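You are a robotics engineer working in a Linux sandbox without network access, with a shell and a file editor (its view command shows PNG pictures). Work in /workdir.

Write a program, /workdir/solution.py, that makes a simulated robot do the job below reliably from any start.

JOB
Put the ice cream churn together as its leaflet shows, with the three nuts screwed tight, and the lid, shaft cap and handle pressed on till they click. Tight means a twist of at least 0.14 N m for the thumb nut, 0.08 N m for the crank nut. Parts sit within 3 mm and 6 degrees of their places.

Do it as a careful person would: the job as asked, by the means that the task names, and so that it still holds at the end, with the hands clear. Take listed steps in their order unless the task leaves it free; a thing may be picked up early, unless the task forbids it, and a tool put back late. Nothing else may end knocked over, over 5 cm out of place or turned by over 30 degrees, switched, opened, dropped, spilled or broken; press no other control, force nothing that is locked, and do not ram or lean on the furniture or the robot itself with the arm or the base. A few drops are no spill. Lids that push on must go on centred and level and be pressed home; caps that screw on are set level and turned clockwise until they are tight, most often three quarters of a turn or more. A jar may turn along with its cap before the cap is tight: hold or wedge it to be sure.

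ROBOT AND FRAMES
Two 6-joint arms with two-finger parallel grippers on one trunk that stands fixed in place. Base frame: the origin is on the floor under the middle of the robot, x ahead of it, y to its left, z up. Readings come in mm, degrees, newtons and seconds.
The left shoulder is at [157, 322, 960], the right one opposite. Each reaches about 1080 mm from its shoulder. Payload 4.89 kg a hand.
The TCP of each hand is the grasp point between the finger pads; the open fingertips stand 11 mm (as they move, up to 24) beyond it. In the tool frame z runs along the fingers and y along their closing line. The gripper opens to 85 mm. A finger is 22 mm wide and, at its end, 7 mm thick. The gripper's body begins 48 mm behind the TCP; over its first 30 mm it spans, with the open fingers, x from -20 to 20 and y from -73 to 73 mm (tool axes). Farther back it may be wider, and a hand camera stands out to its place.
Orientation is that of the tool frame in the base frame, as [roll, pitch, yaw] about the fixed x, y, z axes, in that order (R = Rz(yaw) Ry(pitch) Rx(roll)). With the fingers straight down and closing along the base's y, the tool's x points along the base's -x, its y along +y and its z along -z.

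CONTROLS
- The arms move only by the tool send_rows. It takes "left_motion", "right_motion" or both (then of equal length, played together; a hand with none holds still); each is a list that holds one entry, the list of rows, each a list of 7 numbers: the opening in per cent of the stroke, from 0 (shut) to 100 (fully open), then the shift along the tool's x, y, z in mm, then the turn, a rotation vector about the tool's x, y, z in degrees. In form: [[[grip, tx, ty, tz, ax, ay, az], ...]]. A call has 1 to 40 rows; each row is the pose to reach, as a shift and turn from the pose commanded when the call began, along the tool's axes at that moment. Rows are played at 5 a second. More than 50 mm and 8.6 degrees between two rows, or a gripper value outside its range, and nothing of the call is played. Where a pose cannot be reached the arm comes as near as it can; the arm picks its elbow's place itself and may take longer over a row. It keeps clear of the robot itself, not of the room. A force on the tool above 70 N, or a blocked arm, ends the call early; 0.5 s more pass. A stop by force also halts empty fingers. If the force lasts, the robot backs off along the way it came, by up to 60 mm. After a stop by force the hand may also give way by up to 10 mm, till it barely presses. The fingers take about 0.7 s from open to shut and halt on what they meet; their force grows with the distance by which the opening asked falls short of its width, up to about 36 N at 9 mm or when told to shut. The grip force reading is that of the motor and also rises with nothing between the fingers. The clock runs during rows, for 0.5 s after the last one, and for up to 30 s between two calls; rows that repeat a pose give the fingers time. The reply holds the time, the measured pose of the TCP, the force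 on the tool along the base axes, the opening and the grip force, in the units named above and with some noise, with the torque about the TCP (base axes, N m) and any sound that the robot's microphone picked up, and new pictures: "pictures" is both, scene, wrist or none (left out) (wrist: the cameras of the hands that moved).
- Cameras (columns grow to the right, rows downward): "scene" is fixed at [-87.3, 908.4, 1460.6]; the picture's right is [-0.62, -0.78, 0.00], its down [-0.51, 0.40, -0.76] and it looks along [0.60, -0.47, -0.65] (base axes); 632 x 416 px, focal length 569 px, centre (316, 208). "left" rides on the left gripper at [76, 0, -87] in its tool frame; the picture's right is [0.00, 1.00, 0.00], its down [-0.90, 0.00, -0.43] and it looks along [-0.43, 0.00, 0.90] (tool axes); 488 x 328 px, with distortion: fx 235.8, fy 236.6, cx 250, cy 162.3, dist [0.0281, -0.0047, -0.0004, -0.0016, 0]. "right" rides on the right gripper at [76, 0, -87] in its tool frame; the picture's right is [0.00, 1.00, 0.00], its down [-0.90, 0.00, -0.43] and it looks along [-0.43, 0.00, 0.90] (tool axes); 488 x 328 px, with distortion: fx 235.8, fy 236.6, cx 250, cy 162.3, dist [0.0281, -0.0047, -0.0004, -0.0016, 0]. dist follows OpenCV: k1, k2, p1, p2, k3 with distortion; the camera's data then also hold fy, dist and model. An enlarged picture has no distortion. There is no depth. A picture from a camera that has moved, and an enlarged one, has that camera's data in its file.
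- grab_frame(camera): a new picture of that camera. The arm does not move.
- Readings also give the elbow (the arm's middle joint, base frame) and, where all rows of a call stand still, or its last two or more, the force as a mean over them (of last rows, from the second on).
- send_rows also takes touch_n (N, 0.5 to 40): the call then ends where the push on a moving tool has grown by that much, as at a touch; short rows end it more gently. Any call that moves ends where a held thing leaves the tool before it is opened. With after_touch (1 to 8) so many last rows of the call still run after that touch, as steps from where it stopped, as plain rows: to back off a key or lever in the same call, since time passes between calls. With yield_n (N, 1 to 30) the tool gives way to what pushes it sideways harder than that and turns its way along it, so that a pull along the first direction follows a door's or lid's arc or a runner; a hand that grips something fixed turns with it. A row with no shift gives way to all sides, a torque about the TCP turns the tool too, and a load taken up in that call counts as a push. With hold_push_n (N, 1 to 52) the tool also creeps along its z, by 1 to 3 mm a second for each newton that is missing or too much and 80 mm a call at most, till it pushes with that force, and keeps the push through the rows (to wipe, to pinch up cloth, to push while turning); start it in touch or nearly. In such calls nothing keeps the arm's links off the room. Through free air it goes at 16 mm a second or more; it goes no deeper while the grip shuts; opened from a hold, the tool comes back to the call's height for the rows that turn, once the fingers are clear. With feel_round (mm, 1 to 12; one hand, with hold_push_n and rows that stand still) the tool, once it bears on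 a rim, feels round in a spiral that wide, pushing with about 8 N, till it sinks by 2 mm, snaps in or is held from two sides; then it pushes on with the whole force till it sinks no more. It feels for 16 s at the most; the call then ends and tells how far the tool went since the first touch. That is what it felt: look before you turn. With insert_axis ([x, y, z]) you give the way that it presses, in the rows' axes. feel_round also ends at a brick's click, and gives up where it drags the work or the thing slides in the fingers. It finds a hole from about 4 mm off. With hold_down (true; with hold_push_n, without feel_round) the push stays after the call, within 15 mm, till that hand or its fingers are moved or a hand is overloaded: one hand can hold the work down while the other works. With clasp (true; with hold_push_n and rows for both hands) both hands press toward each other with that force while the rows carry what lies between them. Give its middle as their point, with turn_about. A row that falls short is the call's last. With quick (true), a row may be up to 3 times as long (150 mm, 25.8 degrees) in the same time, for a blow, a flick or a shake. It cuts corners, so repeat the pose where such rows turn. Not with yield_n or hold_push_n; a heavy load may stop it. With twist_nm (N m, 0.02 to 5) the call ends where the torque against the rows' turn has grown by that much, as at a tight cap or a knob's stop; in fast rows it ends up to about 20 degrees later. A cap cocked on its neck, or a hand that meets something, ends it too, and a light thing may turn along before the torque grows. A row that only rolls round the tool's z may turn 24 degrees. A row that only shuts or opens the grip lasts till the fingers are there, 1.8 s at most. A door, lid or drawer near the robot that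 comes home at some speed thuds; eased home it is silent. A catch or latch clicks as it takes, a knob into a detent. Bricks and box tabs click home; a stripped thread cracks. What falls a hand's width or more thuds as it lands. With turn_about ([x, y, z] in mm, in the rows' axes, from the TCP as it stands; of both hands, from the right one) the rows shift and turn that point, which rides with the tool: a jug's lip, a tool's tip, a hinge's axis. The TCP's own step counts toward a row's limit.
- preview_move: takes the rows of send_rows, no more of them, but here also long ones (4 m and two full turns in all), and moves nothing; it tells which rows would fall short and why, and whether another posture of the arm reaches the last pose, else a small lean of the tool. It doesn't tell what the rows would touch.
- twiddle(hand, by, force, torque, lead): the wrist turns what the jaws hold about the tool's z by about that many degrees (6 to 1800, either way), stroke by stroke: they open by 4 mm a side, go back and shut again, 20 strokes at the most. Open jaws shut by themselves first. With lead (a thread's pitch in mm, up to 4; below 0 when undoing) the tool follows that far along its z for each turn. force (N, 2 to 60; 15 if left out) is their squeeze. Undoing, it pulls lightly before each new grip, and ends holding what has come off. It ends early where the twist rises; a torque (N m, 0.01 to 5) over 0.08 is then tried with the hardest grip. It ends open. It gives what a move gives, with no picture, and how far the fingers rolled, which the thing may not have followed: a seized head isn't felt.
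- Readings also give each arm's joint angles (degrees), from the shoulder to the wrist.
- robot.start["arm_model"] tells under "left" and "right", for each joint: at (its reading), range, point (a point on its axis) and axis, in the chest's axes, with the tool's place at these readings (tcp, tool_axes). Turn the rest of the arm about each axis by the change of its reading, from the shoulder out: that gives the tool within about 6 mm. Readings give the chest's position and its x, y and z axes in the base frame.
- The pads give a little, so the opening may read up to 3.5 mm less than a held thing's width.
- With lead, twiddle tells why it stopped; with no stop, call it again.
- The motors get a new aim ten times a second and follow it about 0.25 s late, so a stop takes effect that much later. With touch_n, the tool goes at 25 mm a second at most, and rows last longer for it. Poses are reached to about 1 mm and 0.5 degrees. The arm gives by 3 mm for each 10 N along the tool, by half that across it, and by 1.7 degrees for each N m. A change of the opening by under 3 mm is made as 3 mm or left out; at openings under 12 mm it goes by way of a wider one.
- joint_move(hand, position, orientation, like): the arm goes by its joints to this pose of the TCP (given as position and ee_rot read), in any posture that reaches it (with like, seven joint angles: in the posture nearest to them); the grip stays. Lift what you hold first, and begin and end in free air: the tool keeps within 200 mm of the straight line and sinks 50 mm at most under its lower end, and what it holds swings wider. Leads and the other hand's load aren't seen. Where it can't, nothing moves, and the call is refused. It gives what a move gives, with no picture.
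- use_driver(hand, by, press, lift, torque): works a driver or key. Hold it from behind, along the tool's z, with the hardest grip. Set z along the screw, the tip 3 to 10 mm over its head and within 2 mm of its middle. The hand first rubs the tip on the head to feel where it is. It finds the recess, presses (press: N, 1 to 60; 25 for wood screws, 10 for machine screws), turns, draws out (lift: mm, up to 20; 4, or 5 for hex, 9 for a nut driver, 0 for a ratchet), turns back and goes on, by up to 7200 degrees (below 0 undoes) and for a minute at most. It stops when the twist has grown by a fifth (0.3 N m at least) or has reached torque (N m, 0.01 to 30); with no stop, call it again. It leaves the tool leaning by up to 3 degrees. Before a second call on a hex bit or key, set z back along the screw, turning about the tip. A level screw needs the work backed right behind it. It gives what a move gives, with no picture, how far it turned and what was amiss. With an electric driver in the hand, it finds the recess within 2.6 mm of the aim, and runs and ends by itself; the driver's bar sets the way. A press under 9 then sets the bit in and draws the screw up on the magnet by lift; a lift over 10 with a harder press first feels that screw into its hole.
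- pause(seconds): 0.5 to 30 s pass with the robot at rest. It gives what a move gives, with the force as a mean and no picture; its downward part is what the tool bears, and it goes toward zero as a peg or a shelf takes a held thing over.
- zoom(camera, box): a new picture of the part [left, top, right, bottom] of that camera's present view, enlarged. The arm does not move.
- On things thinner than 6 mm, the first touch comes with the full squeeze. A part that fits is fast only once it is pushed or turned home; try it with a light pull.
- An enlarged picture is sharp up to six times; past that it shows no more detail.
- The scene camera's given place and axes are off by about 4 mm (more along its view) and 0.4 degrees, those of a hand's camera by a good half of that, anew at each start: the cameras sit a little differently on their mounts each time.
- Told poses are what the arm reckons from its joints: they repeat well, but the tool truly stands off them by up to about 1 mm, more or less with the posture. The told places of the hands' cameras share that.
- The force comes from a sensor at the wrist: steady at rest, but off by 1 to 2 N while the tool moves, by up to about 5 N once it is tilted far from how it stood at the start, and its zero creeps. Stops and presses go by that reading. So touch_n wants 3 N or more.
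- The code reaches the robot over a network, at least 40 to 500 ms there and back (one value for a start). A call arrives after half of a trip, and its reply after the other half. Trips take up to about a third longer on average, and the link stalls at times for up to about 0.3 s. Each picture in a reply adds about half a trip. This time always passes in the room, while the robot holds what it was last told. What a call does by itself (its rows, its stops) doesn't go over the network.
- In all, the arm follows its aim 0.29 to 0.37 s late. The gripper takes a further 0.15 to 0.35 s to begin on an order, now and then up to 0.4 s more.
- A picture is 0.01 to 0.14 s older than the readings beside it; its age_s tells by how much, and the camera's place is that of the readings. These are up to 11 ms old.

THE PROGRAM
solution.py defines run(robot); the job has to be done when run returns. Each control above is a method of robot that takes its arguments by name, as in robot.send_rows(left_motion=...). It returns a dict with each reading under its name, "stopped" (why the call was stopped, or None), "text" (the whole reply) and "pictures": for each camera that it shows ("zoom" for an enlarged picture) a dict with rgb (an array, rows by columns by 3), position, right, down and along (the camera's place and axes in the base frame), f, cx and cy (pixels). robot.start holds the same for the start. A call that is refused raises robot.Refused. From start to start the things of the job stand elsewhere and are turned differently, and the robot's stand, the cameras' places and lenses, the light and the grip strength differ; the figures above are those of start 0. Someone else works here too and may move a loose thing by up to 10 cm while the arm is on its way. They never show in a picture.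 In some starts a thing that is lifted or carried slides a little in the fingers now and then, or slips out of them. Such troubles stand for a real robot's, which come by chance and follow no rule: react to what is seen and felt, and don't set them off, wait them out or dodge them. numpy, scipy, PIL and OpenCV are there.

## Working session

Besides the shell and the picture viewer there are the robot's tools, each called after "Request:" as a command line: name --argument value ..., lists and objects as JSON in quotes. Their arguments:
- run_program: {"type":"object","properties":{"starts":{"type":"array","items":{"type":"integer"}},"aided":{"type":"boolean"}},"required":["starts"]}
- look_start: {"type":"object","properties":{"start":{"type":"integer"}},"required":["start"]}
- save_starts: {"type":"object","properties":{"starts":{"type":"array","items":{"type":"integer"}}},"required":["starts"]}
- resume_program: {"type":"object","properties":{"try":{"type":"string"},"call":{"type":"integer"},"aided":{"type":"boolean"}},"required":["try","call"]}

Start 0 reads:
time_s: 0.0
left_position: [420.5, 587.9, 1070.2]
left_ee_rot: [180.0, 0.0, 180.0]
left_ft_force: [0.0, 0.0, 0.0]
left_moment: [0.0, 0.0, 0.0]
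left_opening: 85.2
left_gripper_force: 0.0
left_joint angles: [-44.7, -15.5, 0.0, 113.9, 98.5, 90.0, -44.6]
left_elbow: [-15.9, 335.1, 1369.9]
right_position: [559.8, 32.5, 1074.7]
right_ee_rot: [-180.0, 0.1, 180.0]
right_ft_force: [0.0, 0.0, 0.0]
right_moment: [0.0, 0.0, 0.0]
right_opening: 85.2
right_gripper_force: 0.1
right_joint angles: [30.7, 23.5, 0.0, 71.3, 94.9, 90.0, 30.7]
right_elbow: [202.0, -326.8, 1349.9]
chest position: [-0.1, -0.1, 960.0]
chest axes: [[1.0, 0.0, 0.0], [0.0, 1.0, 0.0], [0.0, 0.0, 1.0]]
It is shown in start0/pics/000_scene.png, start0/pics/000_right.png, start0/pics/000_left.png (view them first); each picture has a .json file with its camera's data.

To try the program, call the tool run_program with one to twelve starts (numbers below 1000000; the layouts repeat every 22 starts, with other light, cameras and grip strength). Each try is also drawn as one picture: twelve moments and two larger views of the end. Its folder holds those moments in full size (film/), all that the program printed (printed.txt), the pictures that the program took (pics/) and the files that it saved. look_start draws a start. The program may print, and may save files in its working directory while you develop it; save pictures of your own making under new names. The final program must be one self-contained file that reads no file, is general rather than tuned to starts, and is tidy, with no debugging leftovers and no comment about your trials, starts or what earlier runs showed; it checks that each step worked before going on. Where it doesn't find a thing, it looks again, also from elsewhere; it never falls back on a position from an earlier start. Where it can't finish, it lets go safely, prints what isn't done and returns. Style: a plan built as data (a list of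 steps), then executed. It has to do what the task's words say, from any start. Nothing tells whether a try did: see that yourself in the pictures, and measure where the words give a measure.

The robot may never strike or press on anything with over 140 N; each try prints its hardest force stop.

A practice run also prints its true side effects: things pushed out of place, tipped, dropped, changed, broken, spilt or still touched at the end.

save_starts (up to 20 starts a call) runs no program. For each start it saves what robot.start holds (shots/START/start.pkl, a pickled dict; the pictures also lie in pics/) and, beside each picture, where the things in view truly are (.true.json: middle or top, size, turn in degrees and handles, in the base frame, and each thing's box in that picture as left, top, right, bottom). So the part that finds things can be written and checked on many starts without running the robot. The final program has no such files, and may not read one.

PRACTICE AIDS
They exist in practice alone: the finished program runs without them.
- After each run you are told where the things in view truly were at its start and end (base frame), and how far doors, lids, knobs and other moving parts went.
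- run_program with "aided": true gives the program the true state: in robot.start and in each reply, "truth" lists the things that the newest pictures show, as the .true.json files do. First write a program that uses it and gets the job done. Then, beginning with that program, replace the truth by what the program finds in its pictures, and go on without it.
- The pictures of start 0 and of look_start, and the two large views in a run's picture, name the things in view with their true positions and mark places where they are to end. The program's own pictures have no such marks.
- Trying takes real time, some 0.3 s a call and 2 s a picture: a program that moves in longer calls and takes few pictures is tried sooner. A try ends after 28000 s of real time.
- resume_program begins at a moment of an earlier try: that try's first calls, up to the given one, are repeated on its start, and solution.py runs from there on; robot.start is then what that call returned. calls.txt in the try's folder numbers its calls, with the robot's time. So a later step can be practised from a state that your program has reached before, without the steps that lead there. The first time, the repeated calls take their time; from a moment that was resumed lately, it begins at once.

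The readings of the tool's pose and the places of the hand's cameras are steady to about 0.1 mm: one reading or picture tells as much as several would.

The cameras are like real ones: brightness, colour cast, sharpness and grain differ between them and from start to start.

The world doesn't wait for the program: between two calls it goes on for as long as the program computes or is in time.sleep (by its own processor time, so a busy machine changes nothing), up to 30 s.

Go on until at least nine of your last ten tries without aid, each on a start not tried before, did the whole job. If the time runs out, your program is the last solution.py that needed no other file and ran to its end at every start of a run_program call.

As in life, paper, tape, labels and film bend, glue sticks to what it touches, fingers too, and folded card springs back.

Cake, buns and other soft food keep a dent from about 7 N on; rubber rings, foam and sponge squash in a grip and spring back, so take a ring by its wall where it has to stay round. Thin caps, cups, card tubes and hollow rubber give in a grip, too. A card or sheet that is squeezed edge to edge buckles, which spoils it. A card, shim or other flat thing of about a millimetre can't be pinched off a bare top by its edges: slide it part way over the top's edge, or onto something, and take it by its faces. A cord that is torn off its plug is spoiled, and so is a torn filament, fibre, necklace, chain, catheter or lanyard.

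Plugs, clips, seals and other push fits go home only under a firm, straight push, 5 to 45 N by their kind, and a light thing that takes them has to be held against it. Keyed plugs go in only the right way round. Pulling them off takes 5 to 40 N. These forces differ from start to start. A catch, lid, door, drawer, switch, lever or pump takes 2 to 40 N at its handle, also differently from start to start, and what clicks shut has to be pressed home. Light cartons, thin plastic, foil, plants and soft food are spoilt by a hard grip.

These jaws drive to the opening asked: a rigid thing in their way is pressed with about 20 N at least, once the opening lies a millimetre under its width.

```bash
cd /workdir; ls -laR . | head -60; nproc; free -g; python3 -V; pip list 2>/dev/null
```

```text
.:
total 16
drwxr-xr-x  4 agent agent 4096 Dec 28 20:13 .
drwxr-xr-x 22 root  root  4096 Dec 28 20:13 ..
drwxr-xr-x  2 agent agent 4096 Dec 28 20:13 pics
drwxr-xr-x  3 agent agent 4096 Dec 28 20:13 start0

./pics:
total 8
drwxr-xr-x 2 agent agent 4096 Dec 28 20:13 .
drwxr-xr-x 4 agent agent 4096 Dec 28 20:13 ..

./start0:
total 12
drwxr-xr-x 3 agent agent 4096 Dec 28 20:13 .
drwxr-xr-x 4 agent agent 4096 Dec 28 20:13 ..
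drwxr-xr-x 2 agent agent 4096 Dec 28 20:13 pics

./start0/pics:
total 900
drwxr-xr-x 2 agent agent   4096 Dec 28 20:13 .
drwxr-xr-x 3 agent agent   4096 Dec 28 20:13 ..
-rw-r--r-- 1 agent agent    273 Jan  1  1970 000_left.json
-rw-r--r-- 1 agent agent 238198 Jan  1  1970 000_left.png
-rw-r--r-- 1 agent agent    270 Jan  1  1970 000_right.json
-rw-r--r-- 1 agent agent 250569 Jan  1  1970 000_right.png
-rw-r--r-- 1 agent agent    197 Jan  1  1970 000_scene.json
-rw-r--r-- 1 agent agent 405437 Jan  1  1970 000_scene.png
2
               total        used        free      shared  buff/cache   available
Mem:               3           0           3           0           0           3
Swap:              0           0           0
Python 3.13.15
```

View /workdir/start0/pics/000_scene.png

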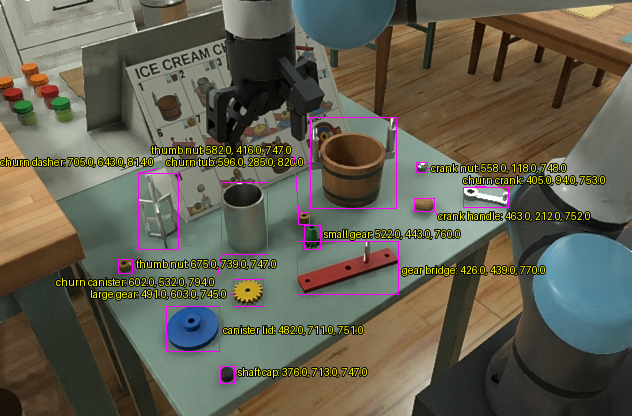

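View /workdir/start0/pics/000_right.png

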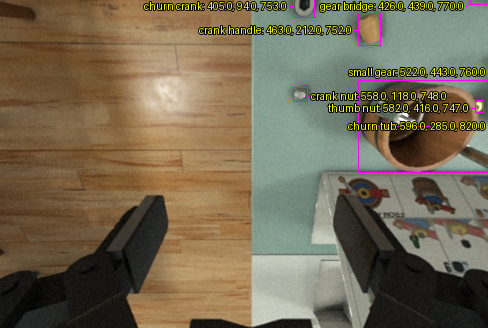

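View /workdir/start0/pics/000_left.png

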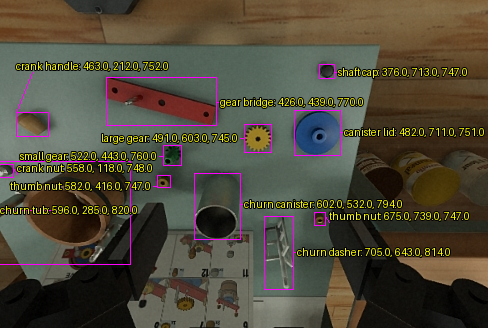

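Request:
save_starts --starts '[0,1,2,3,4,5,6,7,8,9,10,11,12,13,14,15,16,17,18,19]'

```text
shots/0: start.pkl, pics/000_scene.true.json, pics/000_right.true.json, pics/000_left.true.json
shots/1: start.pkl, pics/000_scene.true.json, pics/000_right.true.json, pics/000_left.true.json
shots/2: start.pkl, pics/000_scene.true.json, pics/000_right.true.json, pics/000_left.true.json
shots/3: start.pkl, pics/000_scene.true.json, pics/000_right.true.json, pics/000_left.true.json
shots/4: start.pkl, pics/000_scene.true.json, pics/000_right.true.json, pics/000_left.true.json
shots/5: start.pkl, pics/000_scene.true.json, pics/000_right.true.json, pics/000_left.true.json
shots/6: start.pkl, pics/000_scene.true.json, pics/000_right.true.json, pics/000_left.true.json
shots/7: start.pkl, pics/000_scene.true.json, pics/000_right.true.json, pics/000_left.true.json
shots/8: start.pkl, pics/000_scene.true.json, pics/000_right.true.json, pics/000_left.true.json
shots/9: start.pkl, pics/000_scene.true.json, pics/000_right.true.json, pics/000_left.true.json
shots/10: start.pkl, pics/000_scene.true.json, pics/000_right.true.json, pics/000_left.true.json
shots/11: start.pkl, pics/000_scene.true.json, pics/000_right.true.json, pics/000_left.true.json
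shots/12: start.pkl, pics/000_scene.true.json, pics/000_right.true.json, pics/000_left.true.json
shots/13: start.pkl, pics/000_scene.true.json, pics/000_right.true.json, pics/000_left.true.json
shots/14: start.pkl, pics/000_scene.true.json, pics/000_right.true.json, pics/000_left.true.json
shots/15: start.pkl, pics/000_scene.true.json, pics/000_right.true.json, pics/000_left.true.json
shots/16: start.pkl, pics/000_scene.true.json, pics/000_right.true.json, pics/000_left.true.json
shots/17: start.pkl, pics/000_scene.true.json, pics/000_right.true.json, pics/000_left.true.json
shots/18: start.pkl, pics/000_scene.true.json, pics/000_right.true.json, pics/000_left.true.json
shots/19: start.pkl, pics/000_scene.true.json, pics/000_right.true.json, pics/000_left.true.json
```

```bash
cd /workdir; cat start0/pics/*.json; echo; ls; ls shots/0 shots/0/*; python3 -c "
import numpy, scipy, cv2, PIL; print(numpy.__version__, scipy.__version__, cv2.__version__, PIL.__version__)"; python3 -c "import matplotlib" ; python3 -c "import torch"; python3 -c "import sklearn"; python3 -c "import mujoco"; which gcc g++ cc
```

```text
{"position": [344.2, 587.7, 1156.9], "right": [-0.0014, 1.0, 0.0016], "down": [0.9021, 0.0006, 0.4315], "along": [0.4315, 0.0021, -0.9021], "f": 235.8, "cx": 250.0, "cy": 162.3, "fy": 236.6, "dist": [0.0281, -0.0047, -0.0004, -0.0016, 0], "model": "radial", "age_s": 0.017}{"position": [484.2, 31.9, 1161.2], "right": [-0.0009, 1.0, 0.0013], "down": [0.902, 0.0002, 0.4316], "along": [0.4316, 0.0015, -0.902], "f": 235.8, "cx": 250.0, "cy": 162.3, "fy": 236.6, "dist": [0.0281, -0.0047, -0.0004, -0.0016, 0], "model": "radial", "age_s": 0.044}{"position": [-87.3, 908.4, 1460.6], "right": [-0.6222, -0.7828, 0.0], "down": [-0.5067, 0.4028, -0.7622], "along": [0.5967, -0.4743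, -0.6473], "f": 568.8, "cx": 316.0, "cy": 208.0, "age_s": 0.044}
pics
shots
start0
shots/0/start.pkl

shots/0:
pics
start.pkl

shots/0/pics:
000_left.json
000_left.png
000_left.true.json
000_right.json
000_right.png
000_right.true.json
000_scene.json
000_scene.png
000_scene.true.json
2.3.5 1.16.1 4.12.0 12.3.0Traceback (most recent call last):
  File "<string>", line 1, in <module>
    import matplotlib
ModuleNotFoundError: No module named 'matplotlib'
Traceback (most recent call last):
  File "<string>", line 1, in <module>
    import torch
ModuleNotFoundError: No module named 'torch'
Traceback (most recent call last):
  File "<string>", line 1, in <module>
    import sklearn
ModuleNotFoundError: No module named 'sklearn'
which: no gcc in (/usr/local/sbin:/usr/local/bin:/usr/sbin:/usr/bin:/sbin:/bin)
which: no g++ in (/usr/local/sbin:/usr/local/bin:/usr/sbin:/usr/bin:/sbin:/bin)
which: no cc in (/usr/local/sbin:/usr/local/bin:/usr/sbin:/usr/bin:/sbin:/bin)
```

```bash
cd /workdir; cat shots/0/pics/000_scene.true.json; echo; python3 -c "
import pickle
d=pickle.load(open('shots/0/start.pkl','rb'))
for k,v in d.items():
    if k=='pictures':
        for c,p in v.items(): print(c,{a:(b if a!='rgb' else b.shape) for a,b in p.items()})
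    else: print(k,':',v)
"
```

```text
{"time_s": 0.0, "things": [{"name": "churn tub", "centre": [596.0, 285.0, 820.0], "size": [168.0, 126.0, 160.0], "yaw": -115.0, "tilt": 0, "foot_top_z": [740.0, 900.0], "box": [310, 117, 396, 208]}, {"name": "churn canister", "centre": [602.0, 532.0, 794.0], "size": [72.0, 72.0, 108.0], "yaw": 4.0, "tilt": 0, "foot_top_z": [740.0, 848.0], "box": [221, 182, 267, 254]}, {"name": "churn dasher", "centre": [705.0, 643.0, 814.0], "size": [57.0, 50.0, 149.0], "yaw": 12.0, "tilt": 0, "foot_top_z": [740.0, 889.0], "box": [138, 173, 178, 249]}, {"name": "gear bridge", "centre": [426.0, 439.0, 770.0], "size": [178.0, 34.0, 60.0], "yaw": -105.0, "tilt": 0, "foot_top_z": [740.0, 800.0], "box": [297, 241, 398, 294]}, {"name": "large gear", "centre": [491.0, 603.0, 745.0], "size": [49.0, 49.0, 10.0], "yaw": -76.0, "tilt": 0, "foot_top_z": [740.0, 750.0], "box": [233, 279, 263, 306]}, {"name": "small gear", "centre": [522.0, 443.0, 760.0], "size": [28.0, 29.0, 40.0], "yaw": -133.0, "tilt": 0, "foot_top_z": [740.0, 780.0], "box": [304, 225, 320, 249]}, {"name": "churn crank", "centre": [405.0, 94.0, 753.0], "size": [88.0, 29.0, 27.0], "yaw": -148.0, "tilt": 0, "foot_top_z": [740.0, 767.0], "box": [463, 187, 508, 207]}, {"name": "canister lid", "centre": [482.0, 711.0, 751.0], "size": [80.0, 80.0, 23.0], "yaw": 81.0, "tilt": 0, "foot_top_z": [740.0, 763.0], "box": [166, 306, 219, 351]}, {"name": "thumb nut", "centre": [675.0, 739.0, 747.0], "size": [21.0, 21.0, 14.0], "yaw": 8.0, "tilt": 0, "foot_top_z": [740.0, 754.0], "box": [118, 259, 132, 273]}, {"name": "thumb nut", "centre": [582.0, 416.0, 747.0], "size": [21.0, 21.0, 14.0], "yaw": 84.0, "tilt": 0, "foot_top_z": [740.0, 754.0], "box": [298, 212, 309, 224]}, {"name": "shaft cap", "centre": [376.0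, 713.0, 747.0], "size": [20.0, 20.0, 14.0], "yaw": -59.0, "tilt": 0, "foot_top_z": [740.0, 754.0], "box": [220, 366, 234, 383]}, {"name": "crank nut", "centre": [558.0, 118.0, 748.0], "size": [22.0, 22.0, 16.0], "yaw": 1.0, "tilt": 0, "foot_top_z": [740.0, 756.0], "box": [416, 162, 427, 172]}, {"name": "crank handle", "centre": [463.0, 212.0, 752.0], "size": [26.0, 26.0, 37.0], "yaw": -45.0, "tilt": 82, "foot_top_z": [732.0, 773.0], "box": [414, 198, 434, 211]}]}
stopped : None
text : time_s: 0.0
left_position: [420.5, 587.9, 1070.2]
left_ee_rot: [180.0, 0.0, 180.0]
left_ft_force: [0.0, 0.0, 0.0]
left_moment: [0.0, 0.0, 0.0]
left_opening: 85.2
left_gripper_force: 0.0
left_joint angles: [-44.7, -15.5, 0.0, 113.9, 98.5, 90.0, -44.6]
left_elbow: [-15.9, 335.1, 1369.9]
right_position: [559.8, 32.5, 1074.7]
right_ee_rot: [-180.0, 0.1, 180.0]
right_ft_force: [0.0, 0.0, 0.0]
right_moment: [0.0, 0.0, 0.0]
right_opening: 85.2
right_gripper_force: 0.1
right_joint angles: [30.7, 23.5, 0.0, 71.3, 94.9, 90.0, 30.7]
right_elbow: [202.0, -326.8, 1349.9]
chest position: [-0.1, -0.1, 960.0]
chest axes: [[1.0, 0.0, 0.0], [0.0, 1.0, 0.0], [0.0, 0.0, 1.0]]
time_s : 0.0
left_position : [420.5, 587.9, 1070.2]
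left_ee_rot : [180.0, 0.0, 180.0]
left_ft_force : [0.0, 0.0, 0.0]
left_moment : [0.0, 0.0, 0.0]
left_opening : 85.2
left_gripper_force : 0.0
left_joint angles : [-44.7, -15.5, 0.0, 113.9, 98.5, 90.0, -44.6]
left_elbow : [-15.9, 335.1, 1369.9]
right_position : [559.8, 32.5, 1074.7]
right_ee_rot : [-180.0, 0.1, 180.0]
right_ft_force : [0.0, 0.0, 0.0]
right_moment : [0.0, 0.0, 0.0]
right_opening : 85.2
right_gripper_force : 0.1
right_joint angles : [30.7, 23.5, 0.0, 71.3, 94.9, 90.0, 30.7]
right_elbow : [202.0, -326.8, 1349.9]
chest position : [-0.1, -0.1, 960.0]
chest axes : [[1.0, 0.0, 0.0], [0.0, 1.0, 0.0], [0.0, 0.0, 1.0]]
scene {'position': array([ -87.3,  908.4, 1460.6]), 'right': array([-0.6222, -0.7828,  0.    ]), 'down': array([-0.5067,  0.4028, -0.7622]), 'along': array([ 0.5967, -0.4743, -0.6473]), 'f': 568.8, 'cx': 316.0, 'cy': 208.0, 'age_s': 0.044, 'rgb': (416, 632, 3)}
right {'position': array([ 484.2,   31.9, 1161.2]), 'right': array([-9.0e-04,  1.0e+00,  1.3e-03]), 'down': array([9.020e-01, 2.000e-04, 4.316e-01]), 'along': array([ 0.4316,  0.0015, -0.902 ]), 'f': 235.8, 'cx': 250.0, 'cy': 162.3, 'fy': 236.6, 'dist': array([ 0.0281, -0.0047, -0.0004, -0.0016,  0.    ]), 'model': 'radial', 'age_s': 0.044, 'rgb': (328, 488, 3)}
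left {'position': array([ 344.2,  587.7, 1156.9]), 'right': array([-0.0014,  1.    ,  0.0016]), 'down': array([9.021e-01, 6.000e-04, 4.315e-01]), 'along': array([ 0.4315,  0.0021, -0.9021]), 'f': 235.8, 'cx': 250.0, 'cy': 162.3, 'fy': 236.6, 'dist': array([ 0.0281, -0.0047, -0.0004, -0.0016,  0.    ]), 'model': 'radial', 'age_s': 0.017, 'rgb': (328, 488, 3)}
arm_model : {'left': {'at': [-44.67, -15.49, 0.0, 113.92, 98.48, 90.0, -44.64], 'range': [[-170.0, 170.0], [-95.0, 112.0], [0.0, 0.0], [2.0, 164.0], [-66.0, 273.0], [-170.0, 170.0], [-175.0, 175.0]], 'point': [[60.0, 420.0, 0.0], [157.0, 321.9, 0.0], [157.0, 321.9, 0.0], [-15.8, 335.2, 409.6], [260.0, 607.8, 352.1], [349.3, 517.5, 352.1], [420.4, 587.9, 252.2]], 'axis': [[0.0, 0.0, -1.0], [-0.703, 0.7112, 0.0], [0.0, 0.0, 0.0], [-0.703, 0.7112, 0.0], [0.703, -0.7112, 0.0], [0.7112, 0.703, 0.001], [-0.0007, -0.0007, 1.0]], 'slides': [False, False, False, False, False, False, False], 'tcp': [420.5, 588.0, 110.2], 'tool_axes': [[-1.0, -0.0006, -0.0007], [-0.0006, 1.0, 0.0007], [0.0007, 0.0007, -1.0]]}, 'right': {'at': [30.68, 23.54, 0.0, 71.26, 94.87, 90.01, 30.67], 'range': [[-170.0, 170.0], [-95.0, 112.0], [0.0, 0.0], [2.0, 164.0], [-66.0, 273.0], [-170.0, 170.0], [-175.0, 175.0]], 'point': [[60.0, -420.0, 0.0], [-10.4, -301.3, 0.0], [-10.4, -301.3, 0.0], [202.4, -327.3, 389.6], [538.4, -128.0, 356.8], [473.6, -18.8, 356.8], [559.7, 32.3, 256.9]], 'axis': [[0.0, 0.0, 1.0], [-0.5103, 0.86, 0.0], [0.0, 0.0, 0.0], [-0.5103, 0.86, 0.0], [0.5103, -0.86, 0.0], [-0.86, -0.5103, -0.0011], [0.001, 0.0005, -1.0]], 'slides': [False, False, False, False, False, False, False], 'tcp': [559.8, 32.3, 114.8], 'tool_axes': [[-1.0, -0.0002, -0.001], [-0.0002, 1.0, 0.0005], [0.001, 0.0005, -1.0]]}}
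```

Request:
save_starts --starts '[20,21,22,23,24,25,26,27,28,29,30,31,32,33,34,35,36,37,38,39]'

```text
shots/20: start.pkl, pics/000_scene.true.json, pics/000_right.true.json, pics/000_left.true.json
shots/21: start.pkl, pics/000_scene.true.json, pics/000_right.true.json, pics/000_left.true.json
shots/22: start.pkl, pics/000_scene.true.json, pics/000_right.true.json, pics/000_left.true.json
shots/23: start.pkl, pics/000_scene.true.json, pics/000_right.true.json, pics/000_left.true.json
shots/24: start.pkl, pics/000_scene.true.json, pics/000_right.true.json, pics/000_left.true.json
shots/25: start.pkl, pics/000_scene.true.json, pics/000_right.true.json, pics/000_left.true.json
shots/26: start.pkl, pics/000_scene.true.json, pics/000_right.true.json, pics/000_left.true.json
shots/27: start.pkl, pics/000_scene.true.json, pics/000_right.true.json, pics/000_left.true.json
shots/28: start.pkl, pics/000_scene.true.json, pics/000_right.true.json, pics/000_left.true.json
shots/29: start.pkl, pics/000_scene.true.json, pics/000_right.true.json, pics/000_left.true.json
shots/30: start.pkl, pics/000_scene.true.json, pics/000_right.true.json, pics/000_left.true.json
shots/31: start.pkl, pics/000_scene.true.json, pics/000_right.true.json, pics/000_left.true.json
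shots/32: start.pkl, pics/000_scene.true.json, pics/000_right.true.json, pics/000_left.true.json
shots/33: start.pkl, pics/000_scene.true.json, pics/000_right.true.json, pics/000_left.true.json
shots/34: start.pkl, pics/000_scene.true.json, pics/000_right.true.json, pics/000_left.true.json
shots/35: start.pkl, pics/000_scene.true.json, pics/000_right.true.json, pics/000_left.true.json
shots/36: start.pkl, pics/000_scene.true.json, pics/000_right.true.json, pics/000_left.true.json
shots/37: start.pkl, pics/000_scene.true.json, pics/000_right.true.json, pics/000_left.true.json
shots/38: start.pkl, pics/000_scene.true.json, pics/000_right.true.json, pics/000_left.true.json
shots/39: start.pkl, pics/000_scene.true.json, pics/000_right.true.json, pics/000_left.true.json
```

```bash
cd /workdir; mkdir -p tmp; cat > solution.py <<'EOF'
import numpy as np
from PIL import Image
def run(robot):
    print([m for m in dir(robot) if not m.startswith('__')])
    for i,box in enumerate([[110,30,350,220],[120,50,240,140],[220,40,340,130],[130,120,250,220],[230,110,350,200],[300,105,410,215],[290,220,410,300],[400,150,520,230],[110,165,280,280],[160,270,280,390]]):
        r=robot.zoom(camera='scene',box=box)
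        print({k:(v if k!='rgb' else v.shape) for k,v in r['pictures']['zoom'].items()})
    print(r.keys()); print(r['text'])
EOF
python3 - <<'EOF'
from PIL import Image
ims=[Image.open(f'/workdir/shots/{i}/pics/000_scene.png') for i in range(22)]
for k in range(0,22,6):
    W=Image.new('RGB',(632*3,416*2))
    for j,im in enumerate(ims[k:k+6]): W.paste(im,((j%3)*632,(j//3)*416))
    W.save(f'/workdir/tmp/m{k}.png')
EOF
```

```text
(no output)
```

Request:
run_program --starts '[0]' --aided true

```text
start 0: the program ran to its end; ended at 5 s after 10 calls; force stops 0; side effects: none; picture: runs/003_start0/film.png
truly, at the start (base frame, mm): churn tub middle [596.0, 285.0, 820.0], turned -115.0 degrees; churn canister middle [602.0, 532.0, 794.0], turned 4.0 degrees; churn dasher middle [705.0, 643.0, 814.0], turned 12.0 degrees; gear bridge middle [426.0, 439.0, 770.0], turned -105.0 degrees; large gear middle [491.0, 603.0, 745.0], turned -76.0 degrees; small gear middle [522.0, 443.0, 760.0], turned -133.0 degrees; churn crank middle [405.0, 94.0, 753.0], turned -148.0 degrees; canister lid middle [482.0, 711.0, 751.0], turned 81.0 degrees; thumb nut middle [675.0, 739.0, 747.0], turned 8.0 degrees; thumb nut middle [582.0, 416.0, 747.0], turned 84.0 degrees; shaft cap middle [376.0, 713.0, 747.0], turned -59.0 degrees; crank nut middle [558.0, 118.0, 748.0], turned 1.0 degrees; crank handle middle [463.0, 212.0, 752.0], turned -45.0 degrees
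truly, at the end (base frame, mm): churn tub middle [596.0, 285.0, 820.0], turned -115.0 degrees; churn canister middle [602.0, 532.0, 794.0], turned 4.0 degrees; churn dasher middle [705.0, 643.0, 814.0], turned 12.0 degrees; gear bridge middle [426.0, 439.0, 770.0], turned -105.0 degrees; large gear middle [491.0, 603.0, 745.0], turned -76.0 degrees; small gear middle [522.0, 443.0, 760.0], turned -133.0 degrees; churn crank middle [405.0, 94.0, 753.0], turned -148.0 degrees; canister lid middle [482.0, 711.0, 751.0], turned 81.0 degrees; thumb nut middle [675.0, 739.0, 747.0], turned 8.0 degrees; thumb nut middle [582.0, 416.0, 747.0], turned 84.0 degrees; shaft cap middle [376.0, 713.0, 747.0], turned -59.0 degrees; crank nut middle [558.0, 118.0, 748.0], turned 1.0 degrees; crank handle middle [463.0, 212.0, 752.0], turned -45.0 degrees
'age_s': 0.034, 'rgb': (416, 632, 3)}
{'position': array([ -87.3,  908.4, 1460.6]), 'right': array([-0.6222, -0.7828,  0.    ]), 'down': array([-0.5067,  0.4028, -0.7622]), 'along': array([ 0.5967, -0.4743, -0.6473]), 'f': 2629.2, 'cx': 944.6, 'cy': 730.3, 'age_s': 0.024, 'rgb': (416, 632, 3)}
{'position': array([ -87.3,  908.4, 1460.6]), 'right': array([-0.6222, -0.7828,  0.    ]), 'down': array([-0.5067,  0.4028, -0.7622]), 'along': array([ 0.5967, -0.4743, -0.6473]), 'f': 2629.2, 'cx': 482.4, 'cy': 776.5, 'age_s': 0.024, 'rgb': (416, 632, 3)}
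{'position': array([ -87.3,  908.4, 1460.6]), 'right': array([-0.6222, -0.7828,  0.    ]), 'down': array([-0.5067,  0.4028, -0.7622]), 'along': array([ 0.5967, -0.4743, -0.6473]), 'f': 2366.3, 'cx': 840.2, 'cy': 366.1, 'age_s': 0.024, 'rgb': (416, 632, 3)}
{'position': array([ -87.3,  908.4, 1460.6]), 'right': array([-0.6222, -0.7828,  0.    ]), 'down': array([-0.5067,  0.4028, -0.7622]), 'along': array([ 0.5967, -0.4743, -0.6473]), 'f': 2629.2, 'cx': 436.2, 'cy': 453.0, 'age_s': 0.044, 'rgb': (416, 632, 3)}
{'position': array([ -87.3,  908.4, 1460.6]), 'right': array([-0.6222, -0.7828,  0.    ]), 'down': array([-0.5067,  0.4028, -0.7622]), 'along': array([ 0.5967, -0.4743, -0.6473]), 'f': 2151.2, 'cx': 168.5, 'cy': 389.5, 'age_s': 0.033, 'rgb': (416, 632, 3)}
{'position': array([ -87.3,  908.4, 1460.6]), 'right': array([-0.6222, -0.7828,  0.    ]), 'down': array([-0.5067,  0.4028, -0.7622]), 'along': array([ 0.5967, -0.4743, -0.6473]), 'f': 2957.8, 'cx': 139.2, 'cy': -62.4, 'age_s': 0.043, 'rgb': (416, 632, 3)}
{'position': array([ -87.3,  908.4, 1460.6]), 'right': array([-0.6222, -0.7828,  0.    ]), 'down': array([-0.5067,  0.4028, -0.7622]), 'along': array([ 0.5967, -0.4743, -0.6473]), 'f': 2957.8, 'cx': -432.8, 'cy': 301.6, 'age_s': 0.026, 'rgb': (416, 632, 3)}
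{'position': array([ -87.3,  908.4, 1460.6]), 'right': array([-0.6222, -0.7828,  0.    ]), 'down': array([-0.5067,  0.4028, -0.7622]), 'along': array([ 0.5967, -0.4743, -0.6473]), 'f': 2057.6, 'cx': 753.7, 'cy': 155.5, 'age_s': 0.029, 'rgb': (416, 632, 3)}
{'position': array([ -87.3,  908.4, 1460.6]), 'right': array([-0.6222, -0.7828,  0.    ]), 'down': array([-0.5067,  0.4028, -0.7622]), 'along': array([ 0.5967, -0.4743, -0.6473]), 'f': 1971.9, 'cx': 648.8, 'cy': -214.9, 'age_s': 0.033, 'rgb': (416, 632, 3)}
dict_keys(['stopped', 'text', '3.47 times; it has an f, cx and cy of its own', 'truth', 'pictures'])
3.47 times; it has an f, cx and cy of its own
```

```bash
cd /workdir; ls runs/003_start0 runs/003_start0/pics; head -3 runs/003_start0/printed.txt; cat runs/003_start0/calls.txt
```

```text
runs/003_start0:
calls.txt
film
film.png
pics
printed.txt
solution.py

runs/003_start0/pics:
000_left.json
000_left.png
000_right.json
000_right.png
000_scene.json
000_scene.png
001_zoom.json
001_zoom.png
002_zoom.json
002_zoom.png
003_zoom.json
003_zoom.png
004_zoom.json
004_zoom.png
005_zoom.json
005_zoom.png
006_zoom.json
006_zoom.png
007_zoom.json
007_zoom.png
008_zoom.json
008_zoom.png
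009_zoom.json
009_zoom.png
010_zoom.json
010_zoom.png
['Refused', '_answer', '_n', 'start']
{'position': array([ -87.3,  908.4, 1460.6]), 'right': array([-0.6222, -0.7828,  0.    ]), 'down': array([-0.5067,  0.4028, -0.7622]), 'along': array([ 0.5967, -0.4743, -0.6473]), 'f': 1245.4, 'cx': 504.3, 'cy': 389.7, 'age_s': 0.034, 'rgb': (416, 632, 3)}
{'position': array([ -87.3,  908.4, 1460.6]), 'right': array([-0.6222, -0.7828,  0.    ]), 'down': array([-0.5067,  0.4028, -0.7622]), 'along': array([ 0.5967, -0.4743, -0.6473]), 'f': 2629.2, 'cx': 944.6, 'cy': 730.3, 'age_s': 0.024, 'rgb': (416, 632, 3)}
1 0.2 s zoom
2 0.8 s zoom
3 1.4 s zoom
4 1.9 s zoom
5 2.4 s zoom
6 2.9 s zoom
7 3.4 s zoom
8 4.0 s zoom
9 4.4 s zoom
10 4.9 s zoom
```

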